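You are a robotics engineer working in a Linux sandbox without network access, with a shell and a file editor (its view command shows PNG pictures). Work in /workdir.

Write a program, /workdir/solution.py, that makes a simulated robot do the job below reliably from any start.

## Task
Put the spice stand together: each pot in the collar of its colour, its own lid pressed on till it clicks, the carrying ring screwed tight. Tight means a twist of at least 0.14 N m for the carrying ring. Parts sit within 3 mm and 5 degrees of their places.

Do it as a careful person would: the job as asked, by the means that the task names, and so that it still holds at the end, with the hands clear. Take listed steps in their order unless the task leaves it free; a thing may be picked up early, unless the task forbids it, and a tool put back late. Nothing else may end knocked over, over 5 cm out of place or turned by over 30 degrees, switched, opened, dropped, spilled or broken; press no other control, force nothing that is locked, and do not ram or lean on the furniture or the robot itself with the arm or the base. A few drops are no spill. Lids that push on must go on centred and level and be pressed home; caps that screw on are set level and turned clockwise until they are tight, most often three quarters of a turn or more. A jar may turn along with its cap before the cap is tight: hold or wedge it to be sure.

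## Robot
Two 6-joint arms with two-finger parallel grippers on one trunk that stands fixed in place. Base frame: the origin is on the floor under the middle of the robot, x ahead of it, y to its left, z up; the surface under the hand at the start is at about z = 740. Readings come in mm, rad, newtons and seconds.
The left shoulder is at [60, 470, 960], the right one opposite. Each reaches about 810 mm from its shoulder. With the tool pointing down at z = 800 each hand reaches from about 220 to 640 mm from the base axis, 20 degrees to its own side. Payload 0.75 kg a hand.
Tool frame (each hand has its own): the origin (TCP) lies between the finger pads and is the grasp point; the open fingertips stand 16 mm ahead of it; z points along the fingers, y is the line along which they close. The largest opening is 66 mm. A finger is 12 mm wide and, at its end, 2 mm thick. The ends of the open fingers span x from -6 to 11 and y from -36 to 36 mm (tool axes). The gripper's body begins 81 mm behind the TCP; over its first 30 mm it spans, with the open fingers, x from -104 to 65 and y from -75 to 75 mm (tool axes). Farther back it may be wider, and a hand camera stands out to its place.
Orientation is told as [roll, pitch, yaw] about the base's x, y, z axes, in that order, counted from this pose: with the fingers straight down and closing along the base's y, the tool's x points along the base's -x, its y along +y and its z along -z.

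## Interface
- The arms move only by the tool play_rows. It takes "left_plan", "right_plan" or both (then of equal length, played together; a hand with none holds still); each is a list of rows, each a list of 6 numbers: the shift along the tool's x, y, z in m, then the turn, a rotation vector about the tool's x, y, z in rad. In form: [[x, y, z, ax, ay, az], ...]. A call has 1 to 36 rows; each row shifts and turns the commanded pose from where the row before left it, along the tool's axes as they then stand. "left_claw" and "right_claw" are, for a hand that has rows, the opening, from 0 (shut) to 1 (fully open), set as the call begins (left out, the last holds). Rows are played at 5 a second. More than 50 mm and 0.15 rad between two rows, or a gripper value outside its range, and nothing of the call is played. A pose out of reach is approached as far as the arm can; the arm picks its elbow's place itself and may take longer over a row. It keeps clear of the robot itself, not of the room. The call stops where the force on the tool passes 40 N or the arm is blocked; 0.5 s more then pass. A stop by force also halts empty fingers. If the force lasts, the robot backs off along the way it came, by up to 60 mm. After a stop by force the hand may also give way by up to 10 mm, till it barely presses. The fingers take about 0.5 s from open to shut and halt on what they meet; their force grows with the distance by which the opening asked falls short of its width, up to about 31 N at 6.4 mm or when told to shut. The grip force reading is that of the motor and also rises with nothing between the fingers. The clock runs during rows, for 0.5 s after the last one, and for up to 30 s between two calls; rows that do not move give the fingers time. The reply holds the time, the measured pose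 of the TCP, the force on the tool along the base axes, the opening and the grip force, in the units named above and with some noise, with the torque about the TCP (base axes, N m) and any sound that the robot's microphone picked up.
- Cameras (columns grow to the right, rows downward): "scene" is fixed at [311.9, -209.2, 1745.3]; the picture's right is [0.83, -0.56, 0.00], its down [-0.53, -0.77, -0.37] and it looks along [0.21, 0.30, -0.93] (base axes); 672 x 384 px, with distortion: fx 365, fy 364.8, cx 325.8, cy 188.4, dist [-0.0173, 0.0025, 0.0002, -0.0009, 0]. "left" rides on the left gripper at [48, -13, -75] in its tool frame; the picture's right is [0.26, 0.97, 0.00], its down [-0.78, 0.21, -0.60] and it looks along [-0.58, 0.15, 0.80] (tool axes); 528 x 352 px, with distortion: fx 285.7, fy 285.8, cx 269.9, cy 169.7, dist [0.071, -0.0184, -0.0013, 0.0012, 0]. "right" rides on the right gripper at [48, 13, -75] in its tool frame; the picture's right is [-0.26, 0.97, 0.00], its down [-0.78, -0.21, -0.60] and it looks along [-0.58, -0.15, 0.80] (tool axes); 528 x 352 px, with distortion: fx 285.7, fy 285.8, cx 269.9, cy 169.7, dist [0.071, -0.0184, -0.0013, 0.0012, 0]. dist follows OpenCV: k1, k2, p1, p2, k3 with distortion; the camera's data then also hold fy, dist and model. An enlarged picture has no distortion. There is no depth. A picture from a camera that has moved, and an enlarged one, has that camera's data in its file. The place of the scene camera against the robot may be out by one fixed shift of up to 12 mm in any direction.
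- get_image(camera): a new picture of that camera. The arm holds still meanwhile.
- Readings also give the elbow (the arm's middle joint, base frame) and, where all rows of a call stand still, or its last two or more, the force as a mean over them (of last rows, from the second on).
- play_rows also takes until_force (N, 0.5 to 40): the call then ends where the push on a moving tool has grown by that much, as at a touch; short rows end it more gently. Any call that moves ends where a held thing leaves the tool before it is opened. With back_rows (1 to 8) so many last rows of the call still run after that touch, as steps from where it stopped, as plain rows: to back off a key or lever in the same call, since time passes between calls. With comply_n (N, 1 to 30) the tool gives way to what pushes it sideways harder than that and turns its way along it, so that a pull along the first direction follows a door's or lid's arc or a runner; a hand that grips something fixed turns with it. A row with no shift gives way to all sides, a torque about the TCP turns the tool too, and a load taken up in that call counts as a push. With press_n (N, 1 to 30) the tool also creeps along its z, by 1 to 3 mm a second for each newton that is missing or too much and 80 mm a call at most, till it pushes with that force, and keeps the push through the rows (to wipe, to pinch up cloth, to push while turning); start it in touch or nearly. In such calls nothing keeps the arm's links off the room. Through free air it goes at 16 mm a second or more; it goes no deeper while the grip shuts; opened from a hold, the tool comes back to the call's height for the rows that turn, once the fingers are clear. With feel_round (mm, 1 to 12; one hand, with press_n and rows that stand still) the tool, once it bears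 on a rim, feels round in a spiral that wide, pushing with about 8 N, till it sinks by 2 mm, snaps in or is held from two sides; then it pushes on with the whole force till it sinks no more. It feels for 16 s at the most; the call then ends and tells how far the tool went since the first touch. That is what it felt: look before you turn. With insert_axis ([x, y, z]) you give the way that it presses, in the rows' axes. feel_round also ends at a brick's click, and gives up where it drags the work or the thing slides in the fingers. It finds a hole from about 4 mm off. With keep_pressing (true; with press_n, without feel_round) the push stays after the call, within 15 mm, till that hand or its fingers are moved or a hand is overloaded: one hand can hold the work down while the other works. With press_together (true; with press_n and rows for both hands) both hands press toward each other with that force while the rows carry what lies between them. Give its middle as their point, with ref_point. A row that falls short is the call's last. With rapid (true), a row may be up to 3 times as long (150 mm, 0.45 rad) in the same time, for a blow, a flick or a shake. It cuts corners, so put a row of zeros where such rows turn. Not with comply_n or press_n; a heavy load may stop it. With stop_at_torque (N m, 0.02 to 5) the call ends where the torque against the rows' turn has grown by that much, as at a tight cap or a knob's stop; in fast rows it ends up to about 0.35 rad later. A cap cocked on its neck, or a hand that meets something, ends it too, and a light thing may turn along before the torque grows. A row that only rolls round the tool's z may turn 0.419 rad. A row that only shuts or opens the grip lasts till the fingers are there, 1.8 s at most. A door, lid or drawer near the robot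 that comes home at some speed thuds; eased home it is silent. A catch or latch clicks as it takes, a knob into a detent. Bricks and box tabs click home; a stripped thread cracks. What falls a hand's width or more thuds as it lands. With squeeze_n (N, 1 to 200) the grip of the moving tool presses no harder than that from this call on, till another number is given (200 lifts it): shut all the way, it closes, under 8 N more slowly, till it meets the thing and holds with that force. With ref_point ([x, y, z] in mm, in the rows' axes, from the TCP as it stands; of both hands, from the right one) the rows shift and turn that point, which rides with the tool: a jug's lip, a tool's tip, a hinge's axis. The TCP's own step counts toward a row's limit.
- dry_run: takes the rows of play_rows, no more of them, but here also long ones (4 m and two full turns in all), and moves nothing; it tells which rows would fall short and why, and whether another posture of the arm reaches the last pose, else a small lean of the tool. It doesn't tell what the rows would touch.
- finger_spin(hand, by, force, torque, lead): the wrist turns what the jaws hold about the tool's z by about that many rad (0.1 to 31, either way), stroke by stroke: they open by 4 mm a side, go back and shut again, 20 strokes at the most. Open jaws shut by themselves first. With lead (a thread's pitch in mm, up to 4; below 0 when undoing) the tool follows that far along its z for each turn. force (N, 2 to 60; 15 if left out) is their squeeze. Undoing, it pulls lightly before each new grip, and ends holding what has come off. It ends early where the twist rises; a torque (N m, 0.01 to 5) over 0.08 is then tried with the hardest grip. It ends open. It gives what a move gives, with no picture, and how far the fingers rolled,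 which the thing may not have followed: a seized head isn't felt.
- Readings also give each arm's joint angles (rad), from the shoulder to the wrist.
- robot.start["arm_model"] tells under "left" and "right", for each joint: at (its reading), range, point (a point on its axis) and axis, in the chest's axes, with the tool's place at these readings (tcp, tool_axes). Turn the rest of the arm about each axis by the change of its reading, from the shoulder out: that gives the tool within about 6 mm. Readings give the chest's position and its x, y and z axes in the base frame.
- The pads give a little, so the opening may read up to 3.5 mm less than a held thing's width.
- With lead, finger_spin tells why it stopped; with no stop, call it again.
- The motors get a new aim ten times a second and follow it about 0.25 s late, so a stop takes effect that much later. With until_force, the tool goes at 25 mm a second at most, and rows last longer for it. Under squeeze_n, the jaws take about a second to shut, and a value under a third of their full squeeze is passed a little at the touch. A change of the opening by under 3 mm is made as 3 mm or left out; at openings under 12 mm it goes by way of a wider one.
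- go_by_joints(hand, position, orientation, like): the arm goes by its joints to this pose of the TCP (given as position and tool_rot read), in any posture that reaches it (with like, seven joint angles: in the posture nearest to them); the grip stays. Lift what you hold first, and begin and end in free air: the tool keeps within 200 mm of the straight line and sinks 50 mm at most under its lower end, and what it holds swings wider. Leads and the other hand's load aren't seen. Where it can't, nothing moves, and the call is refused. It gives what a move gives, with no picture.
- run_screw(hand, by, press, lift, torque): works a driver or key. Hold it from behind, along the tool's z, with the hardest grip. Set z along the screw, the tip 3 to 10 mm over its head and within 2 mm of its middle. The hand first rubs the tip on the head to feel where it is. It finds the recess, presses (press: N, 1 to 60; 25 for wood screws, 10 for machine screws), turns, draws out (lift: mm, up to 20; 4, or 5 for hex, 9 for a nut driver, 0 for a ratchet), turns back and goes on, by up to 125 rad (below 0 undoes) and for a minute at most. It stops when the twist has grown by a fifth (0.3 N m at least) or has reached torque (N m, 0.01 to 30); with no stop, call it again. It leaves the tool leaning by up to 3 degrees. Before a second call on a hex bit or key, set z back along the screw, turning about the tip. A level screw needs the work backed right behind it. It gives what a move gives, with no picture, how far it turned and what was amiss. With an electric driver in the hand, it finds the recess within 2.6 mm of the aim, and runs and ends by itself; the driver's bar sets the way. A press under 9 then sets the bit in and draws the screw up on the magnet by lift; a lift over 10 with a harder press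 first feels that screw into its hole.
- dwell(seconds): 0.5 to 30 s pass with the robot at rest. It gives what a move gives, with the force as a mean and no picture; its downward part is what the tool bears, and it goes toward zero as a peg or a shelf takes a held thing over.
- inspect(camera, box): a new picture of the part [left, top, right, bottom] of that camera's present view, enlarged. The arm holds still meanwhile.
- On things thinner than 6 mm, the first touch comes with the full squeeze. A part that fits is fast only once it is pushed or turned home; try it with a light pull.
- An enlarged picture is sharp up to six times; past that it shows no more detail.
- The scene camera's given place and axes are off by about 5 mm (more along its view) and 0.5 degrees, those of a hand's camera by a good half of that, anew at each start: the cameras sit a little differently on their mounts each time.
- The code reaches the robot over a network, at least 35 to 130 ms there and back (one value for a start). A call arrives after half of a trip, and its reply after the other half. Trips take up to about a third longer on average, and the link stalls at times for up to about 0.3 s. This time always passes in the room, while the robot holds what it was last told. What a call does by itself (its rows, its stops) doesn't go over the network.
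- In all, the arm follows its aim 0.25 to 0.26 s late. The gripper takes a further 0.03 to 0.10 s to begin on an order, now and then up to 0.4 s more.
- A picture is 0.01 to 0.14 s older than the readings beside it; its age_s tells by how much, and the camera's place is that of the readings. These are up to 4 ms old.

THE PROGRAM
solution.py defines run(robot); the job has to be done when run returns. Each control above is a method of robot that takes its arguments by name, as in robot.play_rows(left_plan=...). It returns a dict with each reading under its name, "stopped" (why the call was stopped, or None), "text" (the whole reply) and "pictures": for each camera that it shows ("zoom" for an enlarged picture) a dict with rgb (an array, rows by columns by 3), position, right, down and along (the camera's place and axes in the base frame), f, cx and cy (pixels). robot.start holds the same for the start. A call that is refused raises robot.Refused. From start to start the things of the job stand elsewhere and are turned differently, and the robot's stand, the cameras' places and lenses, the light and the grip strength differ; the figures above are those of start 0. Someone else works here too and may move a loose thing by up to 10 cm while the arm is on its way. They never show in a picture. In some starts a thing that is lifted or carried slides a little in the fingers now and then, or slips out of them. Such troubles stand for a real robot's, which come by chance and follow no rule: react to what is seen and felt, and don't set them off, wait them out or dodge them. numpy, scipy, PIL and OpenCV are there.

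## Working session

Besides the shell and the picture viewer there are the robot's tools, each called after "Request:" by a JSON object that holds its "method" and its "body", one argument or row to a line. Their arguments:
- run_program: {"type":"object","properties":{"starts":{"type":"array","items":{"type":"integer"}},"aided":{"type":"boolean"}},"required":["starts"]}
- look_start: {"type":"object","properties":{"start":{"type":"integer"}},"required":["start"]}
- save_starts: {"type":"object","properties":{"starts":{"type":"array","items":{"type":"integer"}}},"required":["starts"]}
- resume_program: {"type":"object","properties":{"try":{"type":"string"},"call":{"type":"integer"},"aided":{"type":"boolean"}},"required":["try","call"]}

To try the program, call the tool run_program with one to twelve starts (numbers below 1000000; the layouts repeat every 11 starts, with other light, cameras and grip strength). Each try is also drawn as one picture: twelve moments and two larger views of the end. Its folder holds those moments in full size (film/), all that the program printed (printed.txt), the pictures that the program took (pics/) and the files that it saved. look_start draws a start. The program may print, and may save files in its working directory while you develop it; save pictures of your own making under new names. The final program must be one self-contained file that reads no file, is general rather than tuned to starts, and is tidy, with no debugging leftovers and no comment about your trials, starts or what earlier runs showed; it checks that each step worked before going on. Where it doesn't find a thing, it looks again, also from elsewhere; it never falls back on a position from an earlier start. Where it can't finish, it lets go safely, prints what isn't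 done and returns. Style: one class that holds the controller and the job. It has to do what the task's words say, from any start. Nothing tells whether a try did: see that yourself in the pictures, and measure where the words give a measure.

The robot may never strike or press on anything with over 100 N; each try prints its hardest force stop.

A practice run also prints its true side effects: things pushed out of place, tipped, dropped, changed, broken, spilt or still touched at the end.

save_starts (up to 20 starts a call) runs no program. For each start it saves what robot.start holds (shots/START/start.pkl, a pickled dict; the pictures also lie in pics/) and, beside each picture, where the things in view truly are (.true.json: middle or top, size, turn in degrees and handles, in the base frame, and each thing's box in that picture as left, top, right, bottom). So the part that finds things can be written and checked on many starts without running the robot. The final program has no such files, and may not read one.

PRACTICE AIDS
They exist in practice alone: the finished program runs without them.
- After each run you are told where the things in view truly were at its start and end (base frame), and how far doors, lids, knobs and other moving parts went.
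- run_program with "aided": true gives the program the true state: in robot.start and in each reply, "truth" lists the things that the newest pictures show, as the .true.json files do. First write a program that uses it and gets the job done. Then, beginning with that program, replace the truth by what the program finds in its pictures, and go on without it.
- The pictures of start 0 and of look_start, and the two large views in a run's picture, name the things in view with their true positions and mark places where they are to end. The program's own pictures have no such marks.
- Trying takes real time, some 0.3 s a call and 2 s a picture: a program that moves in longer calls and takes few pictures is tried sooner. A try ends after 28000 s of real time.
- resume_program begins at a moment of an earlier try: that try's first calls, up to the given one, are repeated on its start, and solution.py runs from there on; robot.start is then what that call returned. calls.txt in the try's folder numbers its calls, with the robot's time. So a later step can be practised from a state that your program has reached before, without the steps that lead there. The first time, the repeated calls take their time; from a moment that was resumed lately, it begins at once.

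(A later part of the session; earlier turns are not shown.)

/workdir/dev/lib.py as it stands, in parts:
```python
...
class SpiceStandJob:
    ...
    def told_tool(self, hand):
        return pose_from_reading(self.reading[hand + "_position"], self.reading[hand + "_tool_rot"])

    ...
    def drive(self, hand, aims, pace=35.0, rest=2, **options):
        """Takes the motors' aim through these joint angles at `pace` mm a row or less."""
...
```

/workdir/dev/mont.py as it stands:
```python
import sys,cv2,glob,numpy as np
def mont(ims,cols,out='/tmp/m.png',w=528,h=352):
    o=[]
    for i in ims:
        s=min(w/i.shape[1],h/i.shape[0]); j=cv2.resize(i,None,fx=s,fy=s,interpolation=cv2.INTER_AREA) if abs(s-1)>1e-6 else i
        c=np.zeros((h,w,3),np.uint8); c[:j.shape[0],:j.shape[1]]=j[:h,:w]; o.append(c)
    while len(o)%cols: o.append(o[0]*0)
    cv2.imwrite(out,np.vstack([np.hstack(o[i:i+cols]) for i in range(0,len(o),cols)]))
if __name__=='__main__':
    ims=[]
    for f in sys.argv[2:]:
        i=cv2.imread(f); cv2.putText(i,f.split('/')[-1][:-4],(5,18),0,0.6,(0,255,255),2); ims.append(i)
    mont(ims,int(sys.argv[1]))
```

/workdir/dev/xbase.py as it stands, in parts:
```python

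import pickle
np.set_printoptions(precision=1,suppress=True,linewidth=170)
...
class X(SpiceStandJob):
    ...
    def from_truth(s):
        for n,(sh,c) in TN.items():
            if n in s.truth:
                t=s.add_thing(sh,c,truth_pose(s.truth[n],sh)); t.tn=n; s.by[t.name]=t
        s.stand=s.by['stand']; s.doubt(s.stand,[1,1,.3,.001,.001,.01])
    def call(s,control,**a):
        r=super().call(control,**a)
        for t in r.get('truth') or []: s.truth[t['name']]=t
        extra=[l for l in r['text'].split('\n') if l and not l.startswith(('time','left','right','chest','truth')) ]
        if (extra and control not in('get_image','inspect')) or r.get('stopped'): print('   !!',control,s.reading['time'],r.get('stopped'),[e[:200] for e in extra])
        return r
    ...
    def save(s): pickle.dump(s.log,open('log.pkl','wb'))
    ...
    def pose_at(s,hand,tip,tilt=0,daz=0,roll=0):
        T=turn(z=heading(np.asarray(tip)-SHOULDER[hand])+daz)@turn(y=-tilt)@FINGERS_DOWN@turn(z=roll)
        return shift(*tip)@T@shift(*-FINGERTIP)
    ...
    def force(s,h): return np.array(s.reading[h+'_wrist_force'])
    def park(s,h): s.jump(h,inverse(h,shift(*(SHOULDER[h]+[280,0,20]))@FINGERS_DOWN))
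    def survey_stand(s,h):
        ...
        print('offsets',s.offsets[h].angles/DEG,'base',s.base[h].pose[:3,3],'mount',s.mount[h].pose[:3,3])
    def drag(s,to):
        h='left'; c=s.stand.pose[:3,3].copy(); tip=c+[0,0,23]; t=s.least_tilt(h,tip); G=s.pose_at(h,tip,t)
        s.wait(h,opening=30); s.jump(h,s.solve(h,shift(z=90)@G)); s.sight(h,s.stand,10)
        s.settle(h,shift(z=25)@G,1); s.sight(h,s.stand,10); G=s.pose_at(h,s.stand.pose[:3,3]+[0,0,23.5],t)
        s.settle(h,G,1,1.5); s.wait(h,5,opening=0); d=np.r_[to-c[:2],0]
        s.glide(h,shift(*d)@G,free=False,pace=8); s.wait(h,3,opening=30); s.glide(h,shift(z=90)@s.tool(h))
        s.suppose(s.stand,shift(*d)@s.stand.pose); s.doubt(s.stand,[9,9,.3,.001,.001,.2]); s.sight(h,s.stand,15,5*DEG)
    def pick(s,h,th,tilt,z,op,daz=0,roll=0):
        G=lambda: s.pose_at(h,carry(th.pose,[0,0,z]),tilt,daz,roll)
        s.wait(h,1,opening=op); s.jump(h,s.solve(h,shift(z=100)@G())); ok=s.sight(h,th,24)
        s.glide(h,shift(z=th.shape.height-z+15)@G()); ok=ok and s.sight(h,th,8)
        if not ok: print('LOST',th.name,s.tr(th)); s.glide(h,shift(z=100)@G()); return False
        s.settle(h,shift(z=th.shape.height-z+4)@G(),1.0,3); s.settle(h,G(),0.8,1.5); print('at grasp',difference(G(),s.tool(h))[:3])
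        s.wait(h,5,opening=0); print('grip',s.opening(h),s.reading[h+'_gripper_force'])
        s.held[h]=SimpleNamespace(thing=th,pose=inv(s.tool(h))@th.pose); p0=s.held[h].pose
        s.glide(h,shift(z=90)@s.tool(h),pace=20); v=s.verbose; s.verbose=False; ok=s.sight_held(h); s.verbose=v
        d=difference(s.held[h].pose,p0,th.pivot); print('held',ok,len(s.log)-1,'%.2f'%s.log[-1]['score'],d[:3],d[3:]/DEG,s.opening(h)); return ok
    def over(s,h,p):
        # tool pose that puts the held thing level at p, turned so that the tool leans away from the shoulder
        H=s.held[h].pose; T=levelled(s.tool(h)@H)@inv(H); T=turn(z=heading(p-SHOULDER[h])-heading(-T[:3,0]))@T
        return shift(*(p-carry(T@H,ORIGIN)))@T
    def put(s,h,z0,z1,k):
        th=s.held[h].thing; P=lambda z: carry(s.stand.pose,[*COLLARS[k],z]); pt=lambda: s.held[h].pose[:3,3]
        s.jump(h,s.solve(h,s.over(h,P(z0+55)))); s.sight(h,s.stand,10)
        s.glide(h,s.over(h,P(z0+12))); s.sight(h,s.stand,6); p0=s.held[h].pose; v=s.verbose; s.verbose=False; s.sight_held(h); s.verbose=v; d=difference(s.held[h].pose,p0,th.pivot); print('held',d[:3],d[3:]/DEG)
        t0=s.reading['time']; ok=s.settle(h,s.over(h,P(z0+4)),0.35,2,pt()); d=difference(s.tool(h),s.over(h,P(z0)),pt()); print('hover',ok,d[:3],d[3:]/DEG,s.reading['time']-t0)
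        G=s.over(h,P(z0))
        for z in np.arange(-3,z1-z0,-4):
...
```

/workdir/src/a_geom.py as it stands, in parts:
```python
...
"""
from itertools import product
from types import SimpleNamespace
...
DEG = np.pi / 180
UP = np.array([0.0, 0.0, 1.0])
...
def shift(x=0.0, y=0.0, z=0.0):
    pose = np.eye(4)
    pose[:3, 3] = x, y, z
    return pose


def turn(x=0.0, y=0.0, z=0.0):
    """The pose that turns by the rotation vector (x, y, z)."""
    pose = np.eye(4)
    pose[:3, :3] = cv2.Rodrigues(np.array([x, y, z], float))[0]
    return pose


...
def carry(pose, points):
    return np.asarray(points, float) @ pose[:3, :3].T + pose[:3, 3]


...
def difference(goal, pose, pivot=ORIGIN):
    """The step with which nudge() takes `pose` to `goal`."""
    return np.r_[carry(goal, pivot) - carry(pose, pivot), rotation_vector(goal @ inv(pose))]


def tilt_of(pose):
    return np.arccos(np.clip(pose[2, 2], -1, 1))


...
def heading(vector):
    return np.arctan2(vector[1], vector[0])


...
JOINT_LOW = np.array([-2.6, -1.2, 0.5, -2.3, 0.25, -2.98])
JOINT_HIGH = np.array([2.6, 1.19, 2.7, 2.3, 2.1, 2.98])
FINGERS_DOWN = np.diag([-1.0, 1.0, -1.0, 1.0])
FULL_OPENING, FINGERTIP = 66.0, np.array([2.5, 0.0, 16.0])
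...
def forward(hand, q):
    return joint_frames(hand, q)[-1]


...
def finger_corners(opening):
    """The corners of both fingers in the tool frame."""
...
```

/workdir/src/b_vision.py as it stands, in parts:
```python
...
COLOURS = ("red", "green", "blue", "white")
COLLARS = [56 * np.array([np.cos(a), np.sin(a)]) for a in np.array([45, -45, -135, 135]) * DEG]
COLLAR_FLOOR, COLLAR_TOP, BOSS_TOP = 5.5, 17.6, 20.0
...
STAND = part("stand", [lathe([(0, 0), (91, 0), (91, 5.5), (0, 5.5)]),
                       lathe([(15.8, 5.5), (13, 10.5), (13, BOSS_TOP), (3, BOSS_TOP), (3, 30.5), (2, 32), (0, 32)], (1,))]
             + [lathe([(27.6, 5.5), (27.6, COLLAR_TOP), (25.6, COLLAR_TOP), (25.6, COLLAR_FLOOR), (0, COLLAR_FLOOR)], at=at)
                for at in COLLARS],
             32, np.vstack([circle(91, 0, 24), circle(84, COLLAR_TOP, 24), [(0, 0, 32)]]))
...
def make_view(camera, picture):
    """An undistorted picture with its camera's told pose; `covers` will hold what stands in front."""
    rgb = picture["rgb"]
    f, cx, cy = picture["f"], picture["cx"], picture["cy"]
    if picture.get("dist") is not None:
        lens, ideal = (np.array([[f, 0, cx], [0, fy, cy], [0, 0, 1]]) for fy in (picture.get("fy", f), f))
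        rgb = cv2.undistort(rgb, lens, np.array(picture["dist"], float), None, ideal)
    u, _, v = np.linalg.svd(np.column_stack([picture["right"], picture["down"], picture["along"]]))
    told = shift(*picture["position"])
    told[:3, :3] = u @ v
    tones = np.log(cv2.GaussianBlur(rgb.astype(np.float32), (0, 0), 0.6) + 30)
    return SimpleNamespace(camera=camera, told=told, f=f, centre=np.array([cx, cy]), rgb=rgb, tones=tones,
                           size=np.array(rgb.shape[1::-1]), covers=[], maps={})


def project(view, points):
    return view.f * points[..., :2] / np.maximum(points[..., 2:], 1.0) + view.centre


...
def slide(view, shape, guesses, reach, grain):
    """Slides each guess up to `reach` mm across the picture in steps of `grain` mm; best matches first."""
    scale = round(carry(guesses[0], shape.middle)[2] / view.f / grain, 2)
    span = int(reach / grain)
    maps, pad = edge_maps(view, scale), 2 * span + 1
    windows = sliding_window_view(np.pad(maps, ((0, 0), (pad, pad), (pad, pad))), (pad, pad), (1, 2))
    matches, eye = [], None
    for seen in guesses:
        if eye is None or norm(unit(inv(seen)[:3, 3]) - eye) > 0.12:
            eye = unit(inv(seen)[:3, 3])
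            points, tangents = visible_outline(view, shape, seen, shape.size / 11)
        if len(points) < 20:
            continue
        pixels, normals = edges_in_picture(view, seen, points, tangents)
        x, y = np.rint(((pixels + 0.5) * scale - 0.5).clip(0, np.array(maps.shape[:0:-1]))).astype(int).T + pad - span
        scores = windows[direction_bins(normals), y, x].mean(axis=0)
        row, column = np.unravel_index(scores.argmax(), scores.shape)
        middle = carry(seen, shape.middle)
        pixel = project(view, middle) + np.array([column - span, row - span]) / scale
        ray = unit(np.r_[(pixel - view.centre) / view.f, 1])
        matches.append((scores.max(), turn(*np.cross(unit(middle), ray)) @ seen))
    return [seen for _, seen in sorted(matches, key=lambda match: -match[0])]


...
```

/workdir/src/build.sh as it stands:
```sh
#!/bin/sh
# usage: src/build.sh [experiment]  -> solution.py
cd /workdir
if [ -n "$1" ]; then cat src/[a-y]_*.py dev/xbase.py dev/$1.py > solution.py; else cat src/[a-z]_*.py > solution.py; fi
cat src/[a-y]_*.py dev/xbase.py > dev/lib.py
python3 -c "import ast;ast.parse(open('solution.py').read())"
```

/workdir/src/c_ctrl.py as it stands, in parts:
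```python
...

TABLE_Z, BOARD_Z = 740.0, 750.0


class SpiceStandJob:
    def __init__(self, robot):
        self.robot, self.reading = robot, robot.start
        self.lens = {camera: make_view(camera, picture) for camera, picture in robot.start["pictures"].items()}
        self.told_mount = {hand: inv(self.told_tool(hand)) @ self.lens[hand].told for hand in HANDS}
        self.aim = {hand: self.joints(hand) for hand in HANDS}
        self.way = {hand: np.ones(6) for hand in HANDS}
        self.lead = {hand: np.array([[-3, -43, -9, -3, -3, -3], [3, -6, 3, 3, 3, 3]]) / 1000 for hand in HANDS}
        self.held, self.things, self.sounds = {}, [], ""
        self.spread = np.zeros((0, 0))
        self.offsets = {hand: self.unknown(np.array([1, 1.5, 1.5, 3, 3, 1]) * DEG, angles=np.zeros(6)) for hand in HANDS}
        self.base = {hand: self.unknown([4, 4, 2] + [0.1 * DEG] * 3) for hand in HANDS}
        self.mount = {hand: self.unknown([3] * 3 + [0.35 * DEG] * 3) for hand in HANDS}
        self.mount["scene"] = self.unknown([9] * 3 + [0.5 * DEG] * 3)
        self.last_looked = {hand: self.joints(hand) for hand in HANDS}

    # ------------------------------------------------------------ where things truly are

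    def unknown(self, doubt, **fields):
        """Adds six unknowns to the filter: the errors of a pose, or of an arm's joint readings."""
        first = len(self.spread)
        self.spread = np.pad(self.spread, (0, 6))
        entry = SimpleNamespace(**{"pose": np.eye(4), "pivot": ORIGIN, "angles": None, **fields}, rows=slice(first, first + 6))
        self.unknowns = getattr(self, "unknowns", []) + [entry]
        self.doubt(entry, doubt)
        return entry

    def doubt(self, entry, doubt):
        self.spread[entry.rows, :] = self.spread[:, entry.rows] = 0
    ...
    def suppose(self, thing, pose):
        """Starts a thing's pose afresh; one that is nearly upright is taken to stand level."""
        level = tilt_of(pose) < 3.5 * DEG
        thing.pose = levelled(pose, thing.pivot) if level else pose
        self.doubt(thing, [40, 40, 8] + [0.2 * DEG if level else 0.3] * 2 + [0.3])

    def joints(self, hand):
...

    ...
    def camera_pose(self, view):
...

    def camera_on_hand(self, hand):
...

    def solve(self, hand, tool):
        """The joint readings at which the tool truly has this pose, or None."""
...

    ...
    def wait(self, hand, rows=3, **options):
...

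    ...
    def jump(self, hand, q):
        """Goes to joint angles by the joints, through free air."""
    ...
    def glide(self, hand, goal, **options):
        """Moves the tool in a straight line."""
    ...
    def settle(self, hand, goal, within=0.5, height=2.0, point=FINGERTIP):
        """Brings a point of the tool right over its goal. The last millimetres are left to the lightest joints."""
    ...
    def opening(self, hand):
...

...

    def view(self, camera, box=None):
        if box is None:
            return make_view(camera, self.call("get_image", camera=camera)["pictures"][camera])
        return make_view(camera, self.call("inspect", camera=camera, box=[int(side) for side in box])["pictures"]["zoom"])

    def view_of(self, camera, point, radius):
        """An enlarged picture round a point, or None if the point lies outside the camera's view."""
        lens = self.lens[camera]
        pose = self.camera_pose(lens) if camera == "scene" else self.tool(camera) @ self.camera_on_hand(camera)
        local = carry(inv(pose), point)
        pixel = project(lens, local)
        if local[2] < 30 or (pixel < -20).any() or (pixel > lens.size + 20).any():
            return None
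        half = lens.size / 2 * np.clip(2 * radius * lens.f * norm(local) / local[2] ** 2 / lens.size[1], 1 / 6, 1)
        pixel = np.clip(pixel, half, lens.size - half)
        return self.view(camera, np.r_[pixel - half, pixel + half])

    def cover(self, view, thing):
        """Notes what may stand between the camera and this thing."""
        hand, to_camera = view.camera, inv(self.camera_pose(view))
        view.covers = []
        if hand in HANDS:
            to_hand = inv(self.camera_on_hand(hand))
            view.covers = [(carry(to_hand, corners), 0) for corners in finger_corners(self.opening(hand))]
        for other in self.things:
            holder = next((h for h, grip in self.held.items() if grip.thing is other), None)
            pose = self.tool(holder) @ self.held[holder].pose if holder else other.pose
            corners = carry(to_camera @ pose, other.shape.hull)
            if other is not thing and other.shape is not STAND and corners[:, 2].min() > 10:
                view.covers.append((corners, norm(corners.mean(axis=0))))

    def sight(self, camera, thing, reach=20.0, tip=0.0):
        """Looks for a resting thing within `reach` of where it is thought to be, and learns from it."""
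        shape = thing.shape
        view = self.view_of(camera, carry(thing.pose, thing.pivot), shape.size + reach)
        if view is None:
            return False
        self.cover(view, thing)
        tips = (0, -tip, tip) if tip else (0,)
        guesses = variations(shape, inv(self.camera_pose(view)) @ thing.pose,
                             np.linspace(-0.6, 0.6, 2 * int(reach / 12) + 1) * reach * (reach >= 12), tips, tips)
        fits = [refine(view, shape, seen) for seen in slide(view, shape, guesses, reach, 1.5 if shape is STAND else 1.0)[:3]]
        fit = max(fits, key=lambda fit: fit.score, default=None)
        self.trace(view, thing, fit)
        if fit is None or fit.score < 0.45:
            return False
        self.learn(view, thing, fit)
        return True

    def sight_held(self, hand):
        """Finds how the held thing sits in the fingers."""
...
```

View /tmp/m.png

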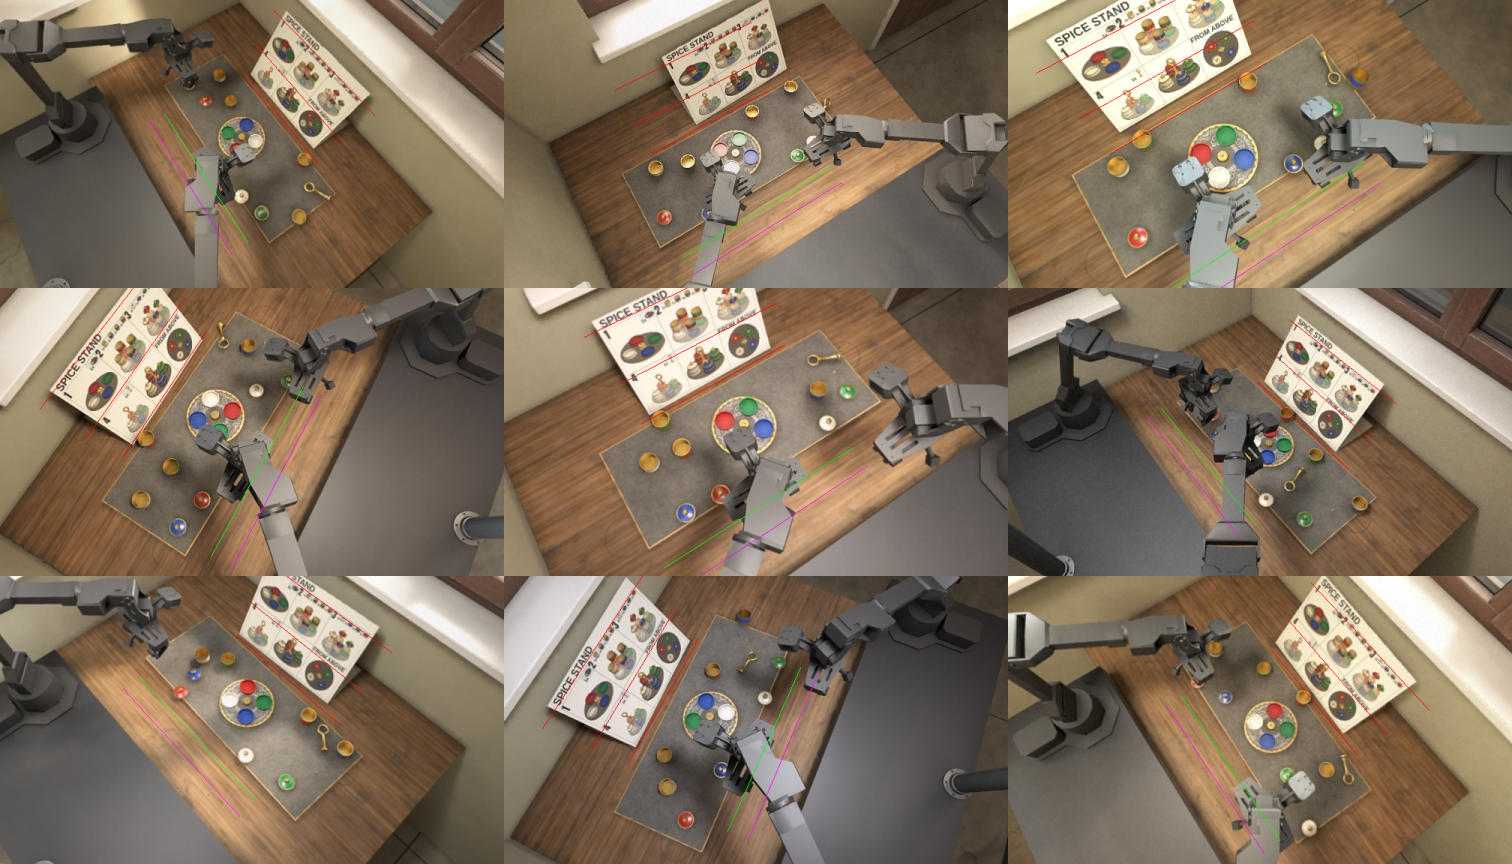

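```bash
cd /workdir
python3 - <<'E'
import re
p='src/b_vision.py'; s=open(p).read()
s=s.replace('''    """An undistorted picture with its camera's told pose; `covers` will hold what stands in front."""
    rgb = picture["rgb"]
    f, cx, cy = picture["f"], picture["cx"], picture["cy"]
    if picture.get("dist") is not None:
        lens, ideal = (np.array([[f, 0, cx], [0, fy, cy], [0, 0, 1]]) for fy in (picture.get("fy", f), f))
        rgb = cv2.undistort(rgb, lens, np.array(picture["dist"], float), None, ideal)
''','''    """A picture with its camera's told pose; `covers` will hold what stands in front of the thing sought."""
    rgb = picture["rgb"]
    f, cx, cy = picture["f"], picture["cx"], picture["cy"]
''')
s=s.replace("[45, -45, -135, 135]","[135, 45, -45, -135]")
open(p,'w').write(s)
p='src/a_geom.py'; s=open(p).read()
s=s.rstrip('\n')+'''


def hand_points(opening):
    """Points on the outside of a hand in the tool frame; the first eight are the fingertips' corners."""
    tip, middle, root = np.concatenate([corners.reshape(3, 4, 3) for corners in finger_corners(opening)], axis=1)
    fingers = [a + (b - a) * k for a, b in ((tip, middle), (middle, root)) for k in (0, 0.33, 0.67)] + [root]
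    rail = product((-25, 25), range(-75, 76, 25), [-81])
    camera = product((42, 66), (-25, 0, 25), [-70])
    housing = product((-104, -65), (-45, -15, 15, 45), (-81, -135))
    return np.vstack(fingers + [list(rail), list(camera), list(housing)])


'''
open(p,'w').write(s)
p='src/c_ctrl.py'; s=open(p).read()
a=s.index('    def view(self, camera, box=None):'); b=s.index('    def cover(self')
s=s[:a]+'''    def view(self, camera, box=None):
        """An undistorted picture of a part of the camera's view, or of all of it."""
        box = np.r_[0, 0, self.lens[camera].size] if box is None else box
        reply = self.call("inspect", camera=camera, box=[int(side) for side in box])
        return make_view(camera, reply["pictures"]["zoom"])

    def view_of(self, camera, point, radius):
        """An enlarged picture of what lies within `radius` of a point, as far as the camera takes it in."""
        lens = self.lens[camera]
        pose = self.camera_pose(lens) if camera == "scene" else self.tool(camera) @ self.camera_on_hand(camera)
        local = carry(inv(pose), point)
        share = 2 * radius * lens.f * norm(local) / max(local[2], 1) ** 2 / lens.size[1]
        half = lens.size / 2 * np.clip(share, 1 / 6, 1)
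        pixel = np.clip(project(lens, local), half, lens.size - half)
        return self.view(camera, np.r_[pixel - half, pixel + half])

'''+s[b:]
s=s.replace('''        if view is None:
            return False
''','')
s=s.replace("self.held, self.things, self.sounds = {}, [], \"\"","self.held, self.things, self.unknowns, self.sounds = {}, [], [], \"\"").replace('''self.unknowns = getattr(self, "unknowns", []) + [entry]''','self.unknowns.append(entry)')
open(p,'w').write(s)
p='src/b_vision.py'; s=open(p).read()
s=s.replace('''    scale = round(carry(guesses[0], shape.middle)[2] / view.f / grain, 2)
''','''    scale = round(max(carry(guesses[0], shape.middle)[2], 50) / view.f / grain, 2)
''')
open(p,'w').write(s)
E
cat > src/d_plan.py <<'E'
    # ------------------------------------------------------------ planning

    def obstacles(self, skip):
        """Upright cylinders (x, y, radius, top) round all resting things but `skip`."""
        cylinders = [(*self.stand.pose[:2, 3], 91, self.stand.pose[2, 3] + COLLAR_TOP)]
        for thing in self.things:
            if thing is self.stand and thing is not skip:
                cylinders.append((*thing.pose[:2, 3], 12, thing.pose[2, 3] + STAND.height))
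            elif thing is not skip and all(grip.thing is not thing for grip in self.held.values()):
                corners, middle = carry(thing.pose, thing.shape.hull), carry(thing.pose, thing.pivot)
                cylinders.append((*middle[:2], norm((corners - middle)[:, :2], axis=1).max(), corners[:, 2].max()))
        return np.array(cylinders)

    def clearance(self, points, obstacles):
        """The least distance from the points to the obstacles and to the leaflet behind the board."""
        beside = norm(points[:, None, :2] - obstacles[:, :2], axis=2) - obstacles[:, 2]
        leaflet = self.home[0, 3] + 178 + 0.5 * (points[:, 2] - TABLE_Z) - points[:, 0]
        return min(np.maximum(beside, points[:, 2:] - obstacles[:, 3]).min(), leaflet.min())

    def strain(self, hand, tool):
        """How near to its joints' limits the arm comes at a pose; infinite beyond them."""
        q = self.solve(hand, tool)
        if q is None or (q < JOINT_LOW).any() or (q > JOINT_HIGH).any():
            return np.inf
        nearness = 1 - np.minimum(q - JOINT_LOW, JOINT_HIGH - q) / (0.1, 0.1, 0.2, 0.6, 0.4, 0.5)
        return np.square(np.maximum(nearness, 0)).sum() + 0.05 * np.abs(q - self.joints(hand))[[3, 5]].sum()

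    def pose_cost(self, hand, tools, opening, obstacles, floor):
        """The cost of working at tools[0], coming by way of the other poses."""
        strain = 0.0
        for tool in tools:
            strain = max(strain, self.strain(hand, tool))
            if np.isinf(strain):
                return np.inf
        points = carry(tools[0], hand_points(opening))
        room = min(self.clearance(np.vstack([points, points - 25 * tools[0][:3, 2]]), obstacles),
                   points[24:, 2].min() - max(floor, BOARD_Z), 8 * (points[:8, 2].min() - floor + 1))
        if room < 0:
            return np.inf
        tilt, gaze = np.pi - tilt_of(tools[0]), np.pi - tilt_of(tools[0] @ self.told_mount[hand])
        return strain + (tilt / (25 * DEG)) ** 2 + (gaze / (55 * DEG)) ** 2 + 4 * max(0, 1 - room / 14) ** 2

    def grasps(self, hand, thing, pose, grips):
        """All ways for a hand to take a thing at this pose."""
        obstacles, floor = self.obstacles(thing), carry(pose, thing.shape.hull)[:, 2].min()
        for grip in grips:
            for spin, lean, local in grasp_poses(grip):
                tool = pose @ local
                if tool[2, 2] < -np.cos(53 * DEG) and abs(tool[2, 1]) < 0.5:
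                    way_in = [tool, tool @ NEAR_LOOK, shift(z=LIFT) @ tool]
                    cost = self.pose_cost(hand, way_in, grip.opening, obstacles, floor) + 8 * tool[2, 1] ** 2
                    if np.isfinite(cost):
                        yield SimpleNamespace(cost=cost, hand=hand, grip=grip, lean=lean, local=local)

    def placings(self, hand, thing, in_hand, opening, point, tip=0.0):
        """All turns about the vertical in which a held thing can be set down at a point, tipped by `tip`."""
        obstacles = self.obstacles(thing)
        squared = turn(z=heading(inv(in_hand)[:3, 1]) - np.pi / 2)
        for yaw in np.arange(0, 360, 15) * DEG:
            pose = turn(z=yaw) @ turn(y=tip) @ inv(squared)
            middle, lowest = carry(pose, thing.pivot), carry(pose, thing.shape.hull)[:, 2].min()
            pose = shift(*(point - (*middle[:2], lowest))) @ pose
            tool = pose @ inv(in_hand)
            if tool[2, 2] < -np.cos(53 * DEG):
                cost = self.pose_cost(hand, [tool, shift(z=LIFT) @ tool, tool @ NEAR_LOOK], opening, obstacles, point[2])
                if np.isfinite(cost):
                    yield SimpleNamespace(cost=cost, pose=pose, tool=tool)

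    def best_grasp(self, hands, thing, grips, sequel):
        """The cheapest grasp, counting what sequel(grasp) costs afterwards, or None."""
        best, sequels = None, {}
        options = [grasp for hand in hands for grasp in self.grasps(hand, thing, thing.pose, grips)]
        for grasp in sorted(options, key=cost_of):
            if best is not None and grasp.cost >= best.cost:
                break
            key = grasp.hand, grasp.grip, grasp.lean
            if key not in sequels:
                sequels[key] = sequel(grasp)
            grasp.cost += sequels[key]
            if grasp.cost < (best.cost if best else np.inf):
                best = grasp
        return best

    def travel(self, hand, tool):
        """Goes to a pose through free air, higher up where something is in the way."""
        start, goal = self.joints(hand), self.solve(hand, tool)
        if goal is None:
            return False
        points = hand_points(self.opening(hand))
        if hand in self.held:
            points = np.vstack([points, carry(self.held[hand].pose, self.held[hand].thing.shape.hull)])
        obstacles, base, offsets = self.obstacles(None), self.base[hand].pose, self.offsets[hand].angles

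        def room(a, b):
            clouds = [carry(base @ forward(hand, a + (b - a) * k + offsets), points) for k in np.linspace(0, 1, 16)]
            return min(min(self.clearance(cloud, obstacles), cloud[:, 2].min() - BOARD_Z) for cloud in clouds)

        def raised(q, by):
            return np.clip(q + by * np.array([0, -1.4, 0.6, 0, 0.8, 0]), JOINT_LOW, JOINT_HIGH) if by else q

        rise = next((by for by in (0, 0.05, 0.1, 0.2, 0.3) if room(raised(start, by), raised(goal, by)) > 18), 0.4)
        return all(self.jump(hand, q) for q in ([raised(start, rise), raised(goal, rise)] if rise else []) + [goal])

    # ------------------------------------------------------------ handling

    def approach(self, thing, grasp, replan):
        """Looks at a thing from afar and from near, and closes the fingers on it; None if that fails."""
        hand = grasp.hand
        self.wait(hand, 1, opening=grasp.grip.opening)
        tool = thing.pose @ grasp.local
        look = next(tool @ back for back in (FAR_LOOK, NEAR_LOOK) if back is NEAR_LOOK or np.isfinite(self.strain(hand, tool @ back)))
        if not (self.travel(hand, look) and self.locate(hand, thing)):
            return None
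        grasp = replan(hand)
        if grasp is None:
            return None
        self.wait(hand, 1, opening=grasp.grip.opening)
        near = thing.pose @ grasp.local @ NEAR_LOOK
        arrived = self.glide(hand, near) if norm(difference(near, self.tool(hand))[3:]) < 0.35 else self.travel(hand, near)
        if not (arrived and self.sight(hand, thing, 8)):
            return None
        tool = thing.pose @ grasp.local
        self.settle(hand, tool @ shift(z=-24), 1.5, 4)
        self.settle(hand, tool, 0.8, 1.5)
        self.wait(hand, 5, opening=0)
        if not -5 < self.opening(hand) - grasp.grip.width < 3:
            self.let_go(hand, grasp.grip.opening)
            return None
        return grasp

    def pick(self, hands, thing, grips, sequel):
        """Picks a thing up; returns the hand that has it, or None."""
        grasp = self.best_grasp(hands, thing, grips, sequel)
        grasp = grasp and self.approach(thing, grasp, lambda hand: self.best_grasp([hand], thing, grips, sequel))
        if grasp is None:
            return None
        hand = grasp.hand
        in_hand = inv(self.tool(hand)) @ thing.pose
        in_hand = shift(y=-carry(in_hand, (0, 0, grasp.grip.height))[1]) @ in_hand
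        self.held[hand] = SimpleNamespace(thing=thing, pose=in_hand, grip=grasp.grip)
        self.glide(hand, shift(z=LIFT) @ self.tool(hand), pace=20)
        return hand if self.holding(hand) and self.sight_held(hand) else None

    def holding(self, hand):
        return self.opening(hand) > self.held[hand].grip.width - 5

    def let_go(self, hand, opening):
        """Opens the fingers and draws them back."""
        if hand in self.held:
            grip = self.held.pop(hand)
            self.suppose(grip.thing, self.tool(hand) @ grip.pose)
        self.wait(hand, 4, opening=opening)
        tool = self.tool(hand)
        self.glide(hand, tool @ shift(z=-25), pace=15, rest=0)
        self.glide(hand, tool @ NEAR_LOOK)

    def locate(self, hand, thing):
        before = thing.pose
        self.suppose(thing, before)
        return self.sight(hand, thing, 30, 5 * DEG)

E
python3 - <<'E'
p='/workdir/src/c_ctrl.py'; s=open(p).read()
s=s.replace('''TABLE_Z, BOARD_Z = 740.0, 750.0
''','''TABLE_Z, BOARD_Z = 740.0, 750.0
LIFT = 65.0
NEAR_LOOK, FAR_LOOK = shift(x=10, z=-50), shift(x=30, z=-105)

# Where a part is gripped on its axis, how wide it is there, how far to open, how far the tool may
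# lean from that axis (degrees) and in which turns about it.
Grip = namedtuple("Grip", "height width opening leans spins")
ALL_ROUND = tuple(range(0, 360, 15))
POT_GRIP = Grip(22, 48, 66, (0, 180), ALL_ROUND)
KNOB_GRIP = Grip(20.5, 15, 36, (0, 50), ALL_ROUND)
FLANGE_GRIP = Grip(6.5, 49, 66, (60, 180), ALL_ROUND)
STEM_GRIP = Grip(30, 9, 30, (40, 140), tuple(side + bank for side in (90, 270) for bank in (-25, -12, 0, 12, 25)))
LOOP_GRIP = Grip(79, 41, 60, (0, 0), (90, 270))
STUD_GRIP = Grip(26, 6, 26, (0, 45), ALL_ROUND)


@lru_cache
def grasp_poses(grip):
    """(spin, lean, tool pose in the part's frame) for a grip; the fingertips pass the axis by 3 mm."""
    leans = [lean for lean in range(-175, 181, 5) if grip.leans[0] <= abs(lean) <= grip.leans[1]]
    return [(spin, lean, shift(z=grip.height) @ turn(z=spin * DEG) @ turn(y=lean * DEG) @ FINGERS_DOWN
             @ shift(*(3 * UP - FINGERTIP))) for spin in grip.spins for lean in leans]


def cost_of(option):
    return np.inf if option is None else option.cost


def cheapest(options):
    return min(options, key=cost_of, default=None)
''')
open(p,'w').write(s)
p='/workdir/src/a_geom.py'; s=open(p).read()
s=s.replace("from itertools","from collections import namedtuple\nfrom functools import lru_cache\nfrom itertools").replace("def hand_points","@lru_cache\ndef hand_points")
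open(p,'w').write(s)
p='/workdir/dev/xbase.py'; s=open(p).read()
s=s[:s.index('    def drag(s,to):')].replace("s.stand=s.by['stand'];","s.stand=s.by['stand']; s.home=s.stand.pose.copy();")
s+='''    def drag(s,to):
        h='left'
        for _ in range(8):
            d=np.r_[to-s.stand.pose[:2,3],0]
            if norm(d)<5: break
            d*=min(1,40/norm(d)); plan=lambda hand: s.best_grasp([h],s.stand,[STUD_GRIP],lambda g:0)
            g=s.approach(s.stand,plan(h),plan); print('drag',g and (g.lean,g.cost),s.opening(h))
            t0=s.tool(h); s.glide(h,shift(*d)@t0,free=False,pace=12); m=difference(s.tool(h),t0)[:3]; p=s.stand.pose[:3,3].copy()
            s.stand.pose=shift(*m[:2])@s.stand.pose; s.let_go(h,26); s.locate(h,s.stand); print('   hand',m,'stand',s.stand.pose[:3,3]-p,s.reading['time'])
    def take(s,th,grips,P):
        t=time.time(); h=s.pick(['left'],th,grips,lambda g:cost_of(cheapest(s.placings('left',th,inv(g.local),g.grip.width+10,P))))
        print('took',th.name,h,s.opening('left'),'tilt %.0f'%(180-tilt_of(s.tool('left'))/DEG),s.joints('left'),'%.1f'%(time.time()-t)); return h
    def put(s,h,target,P,rim,depth):
        g=s.held[h]; th=g.thing; pl=cheapest(s.placings(h,th,g.pose,g.grip.width+10,P()))
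        R=pl.pose.copy(); R[:3,3]=0
        def G(z):
            T=shift(*P())@shift(z=z)@R@inv(g.pose); return T
        pt=lambda: g.pose[:3,3]
        s.travel(h,G(LIFT)); s.sight(h,target,10)
        s.glide(h,G(rim+12)); s.sight(h,target,6); p0=g.pose; v=s.verbose; s.verbose=False; s.sight_held(h); s.verbose=v; d=difference(g.pose,p0,th.pivot); print('held',d[:3],d[3:]/DEG)
        t0=s.reading['time']; ok=s.settle(h,G(rim+4),0.35,2,pt()); d=difference(s.tool(h),G(rim),pt()); print('hover',ok,d[:3],d[3:]/DEG,'%.1f'%(s.reading['time']-t0),s.joints(h))
        for z in np.arange(rim-2,-depth,-5):
            s.glide(h,G(z),free=False,pace=5); d=difference(s.tool(h),G(0),pt()); print('  down %.1f'%z,d[:3],d[3:]/DEG,s.force(h))
        return G
    def rel(s,th,ref):
        M=inv(ref.pose)@s.log[-1]['cam']@s.log[-1]['seen']; return M[:3,3],tilt_of(M)/DEG
'''
open(p,'w').write(s.replace('import pickle','import pickle,time'))
E
cat > dev/x2.py <<'E'
def run(robot):
    s=X(robot); s.from_truth(); h='left'; s.verbose=False
    try:
      s.park('right'); s.survey_stand(h); s.drag(np.array([508,88])); s.verbose=True
      for col in ('red','white','green'):
        th=s.by[col+' pot']; k=COLOURS.index(col); P=lambda: carry(s.stand.pose,[*COLLARS[k],COLLAR_FLOOR])
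        if not s.take(th,[POT_GRIP],P()): continue
        s.put(h,s.stand,P,COLLAR_TOP-COLLAR_FLOOR,6); s.let_go(h,58); s.sight(h,s.stand,6); s.sight(h,th,6); print('placed',s.rel(th,s.stand),s.reading['time'])
    finally: s.save()
E
src/build.sh x2
```

```text
(no output)
```

Request:
{"method": "run_program", "body": {
  "starts": [4],
  "aided": true
}}

```text
start 4: the program ran to its end; ended at 195 s after 169 calls; force stops 0; side effects: none; picture: runs/014_start4/film.png
truly, at the start (base frame, mm): round spice stand middle [560.0, 25.0, 766.0], turned -90.0 degrees; red spice pot middle [588.0, 205.0, 769.0], turned 55.0 degrees; green spice pot middle [690.0, 214.0, 769.0], turned -137.0 degrees; blue spice pot middle [530.0, -207.0, 769.0], turned 93.0 degrees; white spice pot middle [600.0, 297.0, 769.0], turned 139.0 degrees; red pot lid middle [430.0, 181.0, 764.0], turned 148.0 degrees; green pot lid middle [487.0, -288.0, 764.0], turned -24.0 degrees; blue pot lid middle [437.0, 281.0, 764.0], turned 49.0 degrees; white pot lid middle [439.0, -178.0, 764.0], turned 57.0 degrees; carrying ring middle [614.0, -292.0, 759.0], turned 154.0 degrees; grey felt board middle [560.0, 25.0, 750.0], turned -90.0 degrees
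truly, at the end (base frame, mm): round spice stand middle [507.0, 83.0, 766.0], turned -89.0 degrees; red spice pot middle [588.0, 205.0, 769.0], turned 55.0 degrees; green spice pot middle [547.0, 44.0, 777.0], turned -175.0 degrees; blue spice pot middle [530.0, -207.0, 769.0], turned 93.0 degrees; white spice pot middle [467.0, 122.0, 777.0], turned 119.0 degrees; red pot lid middle [430.0, 181.0, 764.0], turned 148.0 degrees; green pot lid middle [487.0, -288.0, 764.0], turned -24.0 degrees; blue pot lid middle [437.0, 281.0, 764.0], turned 49.0 degrees; white pot lid middle [439.0, -178.0, 764.0], turned 57.0 degrees; carrying ring middle [614.0, -292.0, 759.0], turned 154.0 degrees; grey felt board middle [560.0, 25.0, 750.0], turned -90.0 degrees; leaflet middle [835.0, 25.0, 873.0], turned -90.0 degrees
offsets [-0.4  0.3 -0.1  1.4 -0.2  1.2] base [-0.9  0.5 -0.7] mount [-4.2  0.2  2.7]
drag (25, np.float64(3.512762627962046)) 5.4
   hand [-25.8  29.4  -1.5] stand [-23.4  25.6   0.1] 40.0
drag (15, np.float64(2.6345816678409864)) 5.4
   hand [-26.9  31.   -2.2] stand [-24.3  25.8  -0.1] 68.0
drag (5, np.float64(2.1443637123569927)) 5.4
   hand [-5.7  6.8  0.1] stand [-4.5  6.2  0.1] 96.4
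   t13 red pot 0.62 [-2.9  6.6 -6.6] [7.5 5.1 4. ]
   t14 red pot 0.41 [ 2.1 -1.1 -1. ] [-0.8 -0.9  0.1]
took red pot None 65.9 tilt 4 [-0.4  1.   0.8 -0.1  1.4 -2.5] 3.7
   t15 white pot 0.83 [ 0.7  2.9 -2.2] [-0.1 -0.1 -0.2]
   t16 white pot 0.81 [-0.5  0.3 -0.1] [-0.2 -0.2 -0.1]
   t17 white pot 0.80 [-1.5  1.2 62.6] [-0.1  0.1  0.6]
took white pot left 46.8 tilt 5 [-0.3  0.8  1.  -0.1  1.3 -2.5] 13.6
   t18 stand 0.67 [ 0.5 -0.7  0.6] [ 0.6  0.3 -0.1]
   t19 stand 0.74 [-0.2 -0.   0.3] [-0.2 -0.3 -0.1]
held [ 0.1 -0.  -0.1] [-0.   0.  -0.2]
hover False [-0.1 -0.8  6.7] [-0.1 -0.2 -0.1] 10.2 [-0.7  0.7  1.3 -0.1  1.1 -2.5]
  down 10.1 [-0.3 -0.6 10.4] [-0.1 -0.   0.2] [ 0.7 -1.2  1.5]
  down 5.1 [-0.1 -0.5  5.8] [-0.1 -0.1  0.3] [ 0.8 -0.4  1.5]
  down 0.1 [-0.5 -0.1  1.4] [-0.1 -0.1  0.3] [-0.3 -0.5  1.7]
  down -4.9 [ 0.3 -0.3 -0.3] [-0.1 -0.1  0.4] [-4.2  2.8  8.3]
   t21 stand 0.75 [ 0.2 -0.   0.1] [-0.2  0.1  0.1]
   t22 white pot 0.80 [0.3 0.5 0.3] [-0.4 -0.2  0. ]
placed (array([-39.6, -38.9,   5.5]), np.float64(0.3861787261318435)) 148.6
   t23 green pot 0.80 [ 0.7  2.8 -1.8] [-1.  -0.8 -4.7]
   t24 green pot 0.85 [-1.1  0.1  0.3] [ 0.2 -0.1 -0.1]
   t25 green pot 0.87 [-0.1  3.1 64.8] [-0.1  0.6  0.5]
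took green pot left 46.8 tilt 25 [-0.3  1.1  0.6 -0.2  1.1 -2.8] 11.4
   t26 stand 0.75 [ 0.9 -0.2 -0.1] [-0.1 -0.1 -0.2]
   t27 stand 0.77 [-0.1  0.1 -0.2] [-0.2 -0.  -0.1]
held [ 0.1 -0.2  0.1] [0.9 0.7 0.4]
hover False [ 0.9 -0.5  2.7] [-0.1 -0.2  0.1] 10.4 [-0.6  1.   0.8 -0.4  1.  -2.3]
  down 10.1 [-1.8  0.9 10. ] [ 0.1  0.1 -0.5] [ 1.6 -1.2  2.4]
  down 5.1 [-1.5  0.   6.6] [-0.1  0.2 -0.1] [-9.9  6.6  1.6]
  down 0.1 [-1.   0.1  1.5] [ 0.1  0.1 -0.4] [-10.2   8.    1.1]
  down -4.9 [ 0.3 -0.8 -0.5] [-0.2 -0.1  0.4] [ 5.6 -3.2 11.4]
   t29 stand 0.72 [ 0.4 -0.  -0.1] [-0.2  0.2  0.1]
   t30 green pot 0.90 [0.1 0.9 1.2] [-0.1  0.5 -0. ]
placed (array([39.4, 39.7,  6.1]), np.float64(0.4602853684137636)) 194.2
```

```bash
cd /workdir/runs/014_start4; python3 ../../dev/mont.py 3 t013.jpg t014.jpg t018.jpg t019.jpg t027.jpg t030.jpg; cd /workdir
cat > dev/x3.py <<'E'
def run(robot):
    s=X(robot); s.from_truth(); h='left'; s.verbose=False
    s.park('right'); rng=np.random.default_rng(0); log=[]
    for tip,t in (([470,120,860],0),([550,40,860],15)):
        G=s.pose_at(h,np.array(tip,float),t*DEG,0,-2.4); s.jump(h,s.solve(h,shift(z=50)@G)); s.glide(h,G)
        for j in range(5):
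          for d in (.003,-.003):
            q0=s.joints(h); o=[]
            for k in range(9 if j!=1 else 14):
                a=s.aim[h].copy(); a[j]+=d*(2 if j==1 else 1); s.drive(h,[a],rest=1); q=s.joints(h); o.append(round((q-q0)[j]*1000))
            s.wait(h,5); print(j,d,o,'then',((s.joints(h)-q)*1000).round(),'all',((s.joints(h)-q0)*1000).round())
E
src/build.sh x3
```

```text
(no output)
```

View /tmp/m.png

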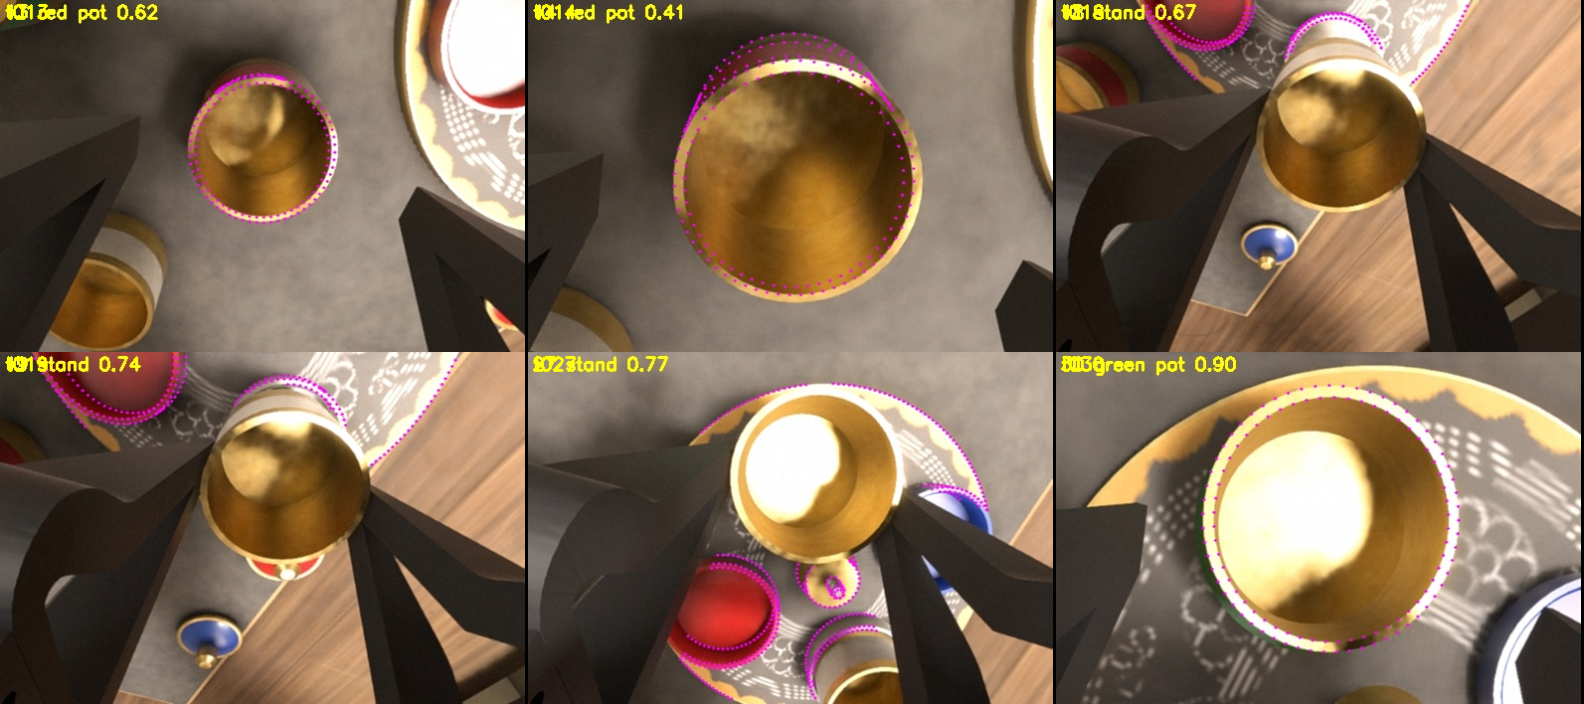

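Request:
{"method": "run_program", "body": {
  "starts": [4],
  "aided": true
}}

```text
start 4: the program crashed; ended at 128 s after 115 calls; force stops 0; side effects: none; picture: runs/015_start4/film.png
truly, at the start (base frame, mm): round spice stand middle [560.0, 25.0, 766.0], turned -90.0 degrees; red spice pot middle [588.0, 205.0, 769.0], turned 55.0 degrees; green spice pot middle [690.0, 214.0, 769.0], turned -137.0 degrees; blue spice pot middle [530.0, -207.0, 769.0], turned 93.0 degrees; white spice pot middle [600.0, 297.0, 769.0], turned 139.0 degrees; red pot lid middle [430.0, 181.0, 764.0], turned 148.0 degrees; green pot lid middle [487.0, -288.0, 764.0], turned -24.0 degrees; blue pot lid middle [437.0, 281.0, 764.0], turned 49.0 degrees; white pot lid middle [439.0, -178.0, 764.0], turned 57.0 degrees; carrying ring middle [614.0, -292.0, 759.0], turned 154.0 degrees; grey felt board middle [560.0, 25.0, 750.0], turned -90.0 degrees
truly, at the end (base frame, mm): round spice stand middle [560.0, 25.0, 766.0], turned -90.0 degrees; red spice pot middle [588.0, 205.0, 769.0], turned 55.0 degrees; green spice pot middle [690.0, 214.0, 769.0], turned -137.0 degrees; blue spice pot middle [530.0, -207.0, 769.0], turned 93.0 degrees; white spice pot middle [600.0, 297.0, 769.0], turned 139.0 degrees; red pot lid middle [430.0, 181.0, 764.0], turned 148.0 degrees; green pot lid middle [487.0, -288.0, 764.0], turned -24.0 degrees; blue pot lid middle [437.0, 281.0, 764.0], turned 49.0 degrees; white pot lid middle [439.0, -178.0, 764.0], turned 57.0 degrees; carrying ring middle [614.0, -292.0, 759.0], turned 154.0 degrees; grey felt board middle [560.0, 25.0, 750.0], turned -90.0 degrees; leaflet middle [835.0, 25.0, 873.0], turned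 -90.0 degrees
0 0.003 [4, 4, 7, 11, 13, 14, 18, 20, 27] then [ 0.  0. -2.  0.  0.  0.] all [ 27.   5.  12.  -3. -11.  -3.]
0 -0.003 [0, -2, -6, -9, -13, -14, -18, -21, -23] then [0. 0. 0. 0. 0. 0.] all [-23.   2.  -2.   3.   5.  -4.]
1 0.003 [0, 0, 10, 16, 28, 28, 37, 38, 47, 51, 54, 70, 72, 80] then [0. 0. 0. 0. 0. 0.] all [-2. 80. -7.  0.  2.  0.]
1 -0.003 [0, 0, 0, 0, 0, 0, 0, -8, -10, -15, -22, -29, -35, -40] then [ 0. -2.  0.  0.  0.  0.] all [  0. -42.   4.   0.   0.   2.]
2 0.003 [3, 5, 5, 8, 12, 12, 19, 19, 26] then [ 0. -1.  0.  0.  0.  2.] all [ 2. -8. 26. -5. -3.  2.]
2 -0.003 [0, 0, -5, -11, -11, -12, -23, -26, -32] then [ 0.  0. -1.  0.  0.  0.] all [ -2.  -4. -33.   5.  10.  -2.]
3 0.003 [0, 4, 4, 4, 9, 14, 18, 18, 21] then [0. 0. 2. 0. 0. 0.] all [ 0. -3.  7. 21. -9.  4.]
3 -0.003 [0, 0, -3, -3, -3, -14, -14, -14, -16] then [ 0. -2. -2.  0.  0.  0.] all [ -2.  -4.  -6. -16.   6.  -2.]
4 0.003 [0, 0, 0, 0, 10, 12, 12, 22, 24] then [-2.  0.  0.  0. -2. -2.] all [ 0. -2.  2. -5. 22.  0.]
4 -0.003 [0, 0, 0, -10, -10, -10, -21, -24, -24] then [ 0.  0.  2.  0. -2.  0.] all [  2.  -1.   4.   0. -26.  -2.]
Traceback (most recent call last):
  File "solution.py", line 1003, in run
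    G=s.pose_at(h,np.array(tip,float),t*DEG,0,-2.4); s.jump(h,s.solve(h,shift(z=50)@G)); s.glide(h,G)
                                                     ~~~~~~^^^^^^^^^^^^^^^^^^^^^^^^^^^^
  File "solution.py", line 643, in jump
    self.way[hand] = np.where(q >= self.joints(hand), 1.0, -1.0)
                              ^^^^^^^^^^^^^^^^^^^^^^
TypeError: '<=' not supported between instances of 'float' and 'NoneType'
```

```bash
cd /workdir; cat > dev/x3.py <<'E'
def run(robot):
    s=X(robot); s.from_truth(); h='left'; s.verbose=False
    s.park('right'); rng=np.random.default_rng(0); log=[]
    G=s.pose_at(h,np.array([470,120,860.]),0,0,-2.4); s.jump(h,s.solve(h,shift(z=50)@G)); s.glide(h,G)
    def series(name,n,f,**kw):
        Q=[];P=[]
        for k in range(n):
            s.drive(h,f(k,s.aim[h].copy()),**kw); Q.append(s.joints(h)-s.aim[h]); P.append(difference(s.told_tool(h),forward(h,s.aim[h]))[:3])
        print(name); print((np.array(Q).T*1000).round().astype(int)); print(np.array(P).T)
    E=np.eye(6)
    series('j5 +3',14,lambda k,a:[a+.003*E[4]],rest=1)
    series('j5 +3 with j6',14,lambda k,a:[a+.003*E[4]+.06*E[5]*(-1)**k],rest=1)
    series('still',8,lambda k,a:[a],rest=1)
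    series('updown',10,lambda k,a:[a-.1*E[1]+.1*E[4],a],rest=2,pace=10)
E
src/build.sh x3
```

```text
(no output)
```

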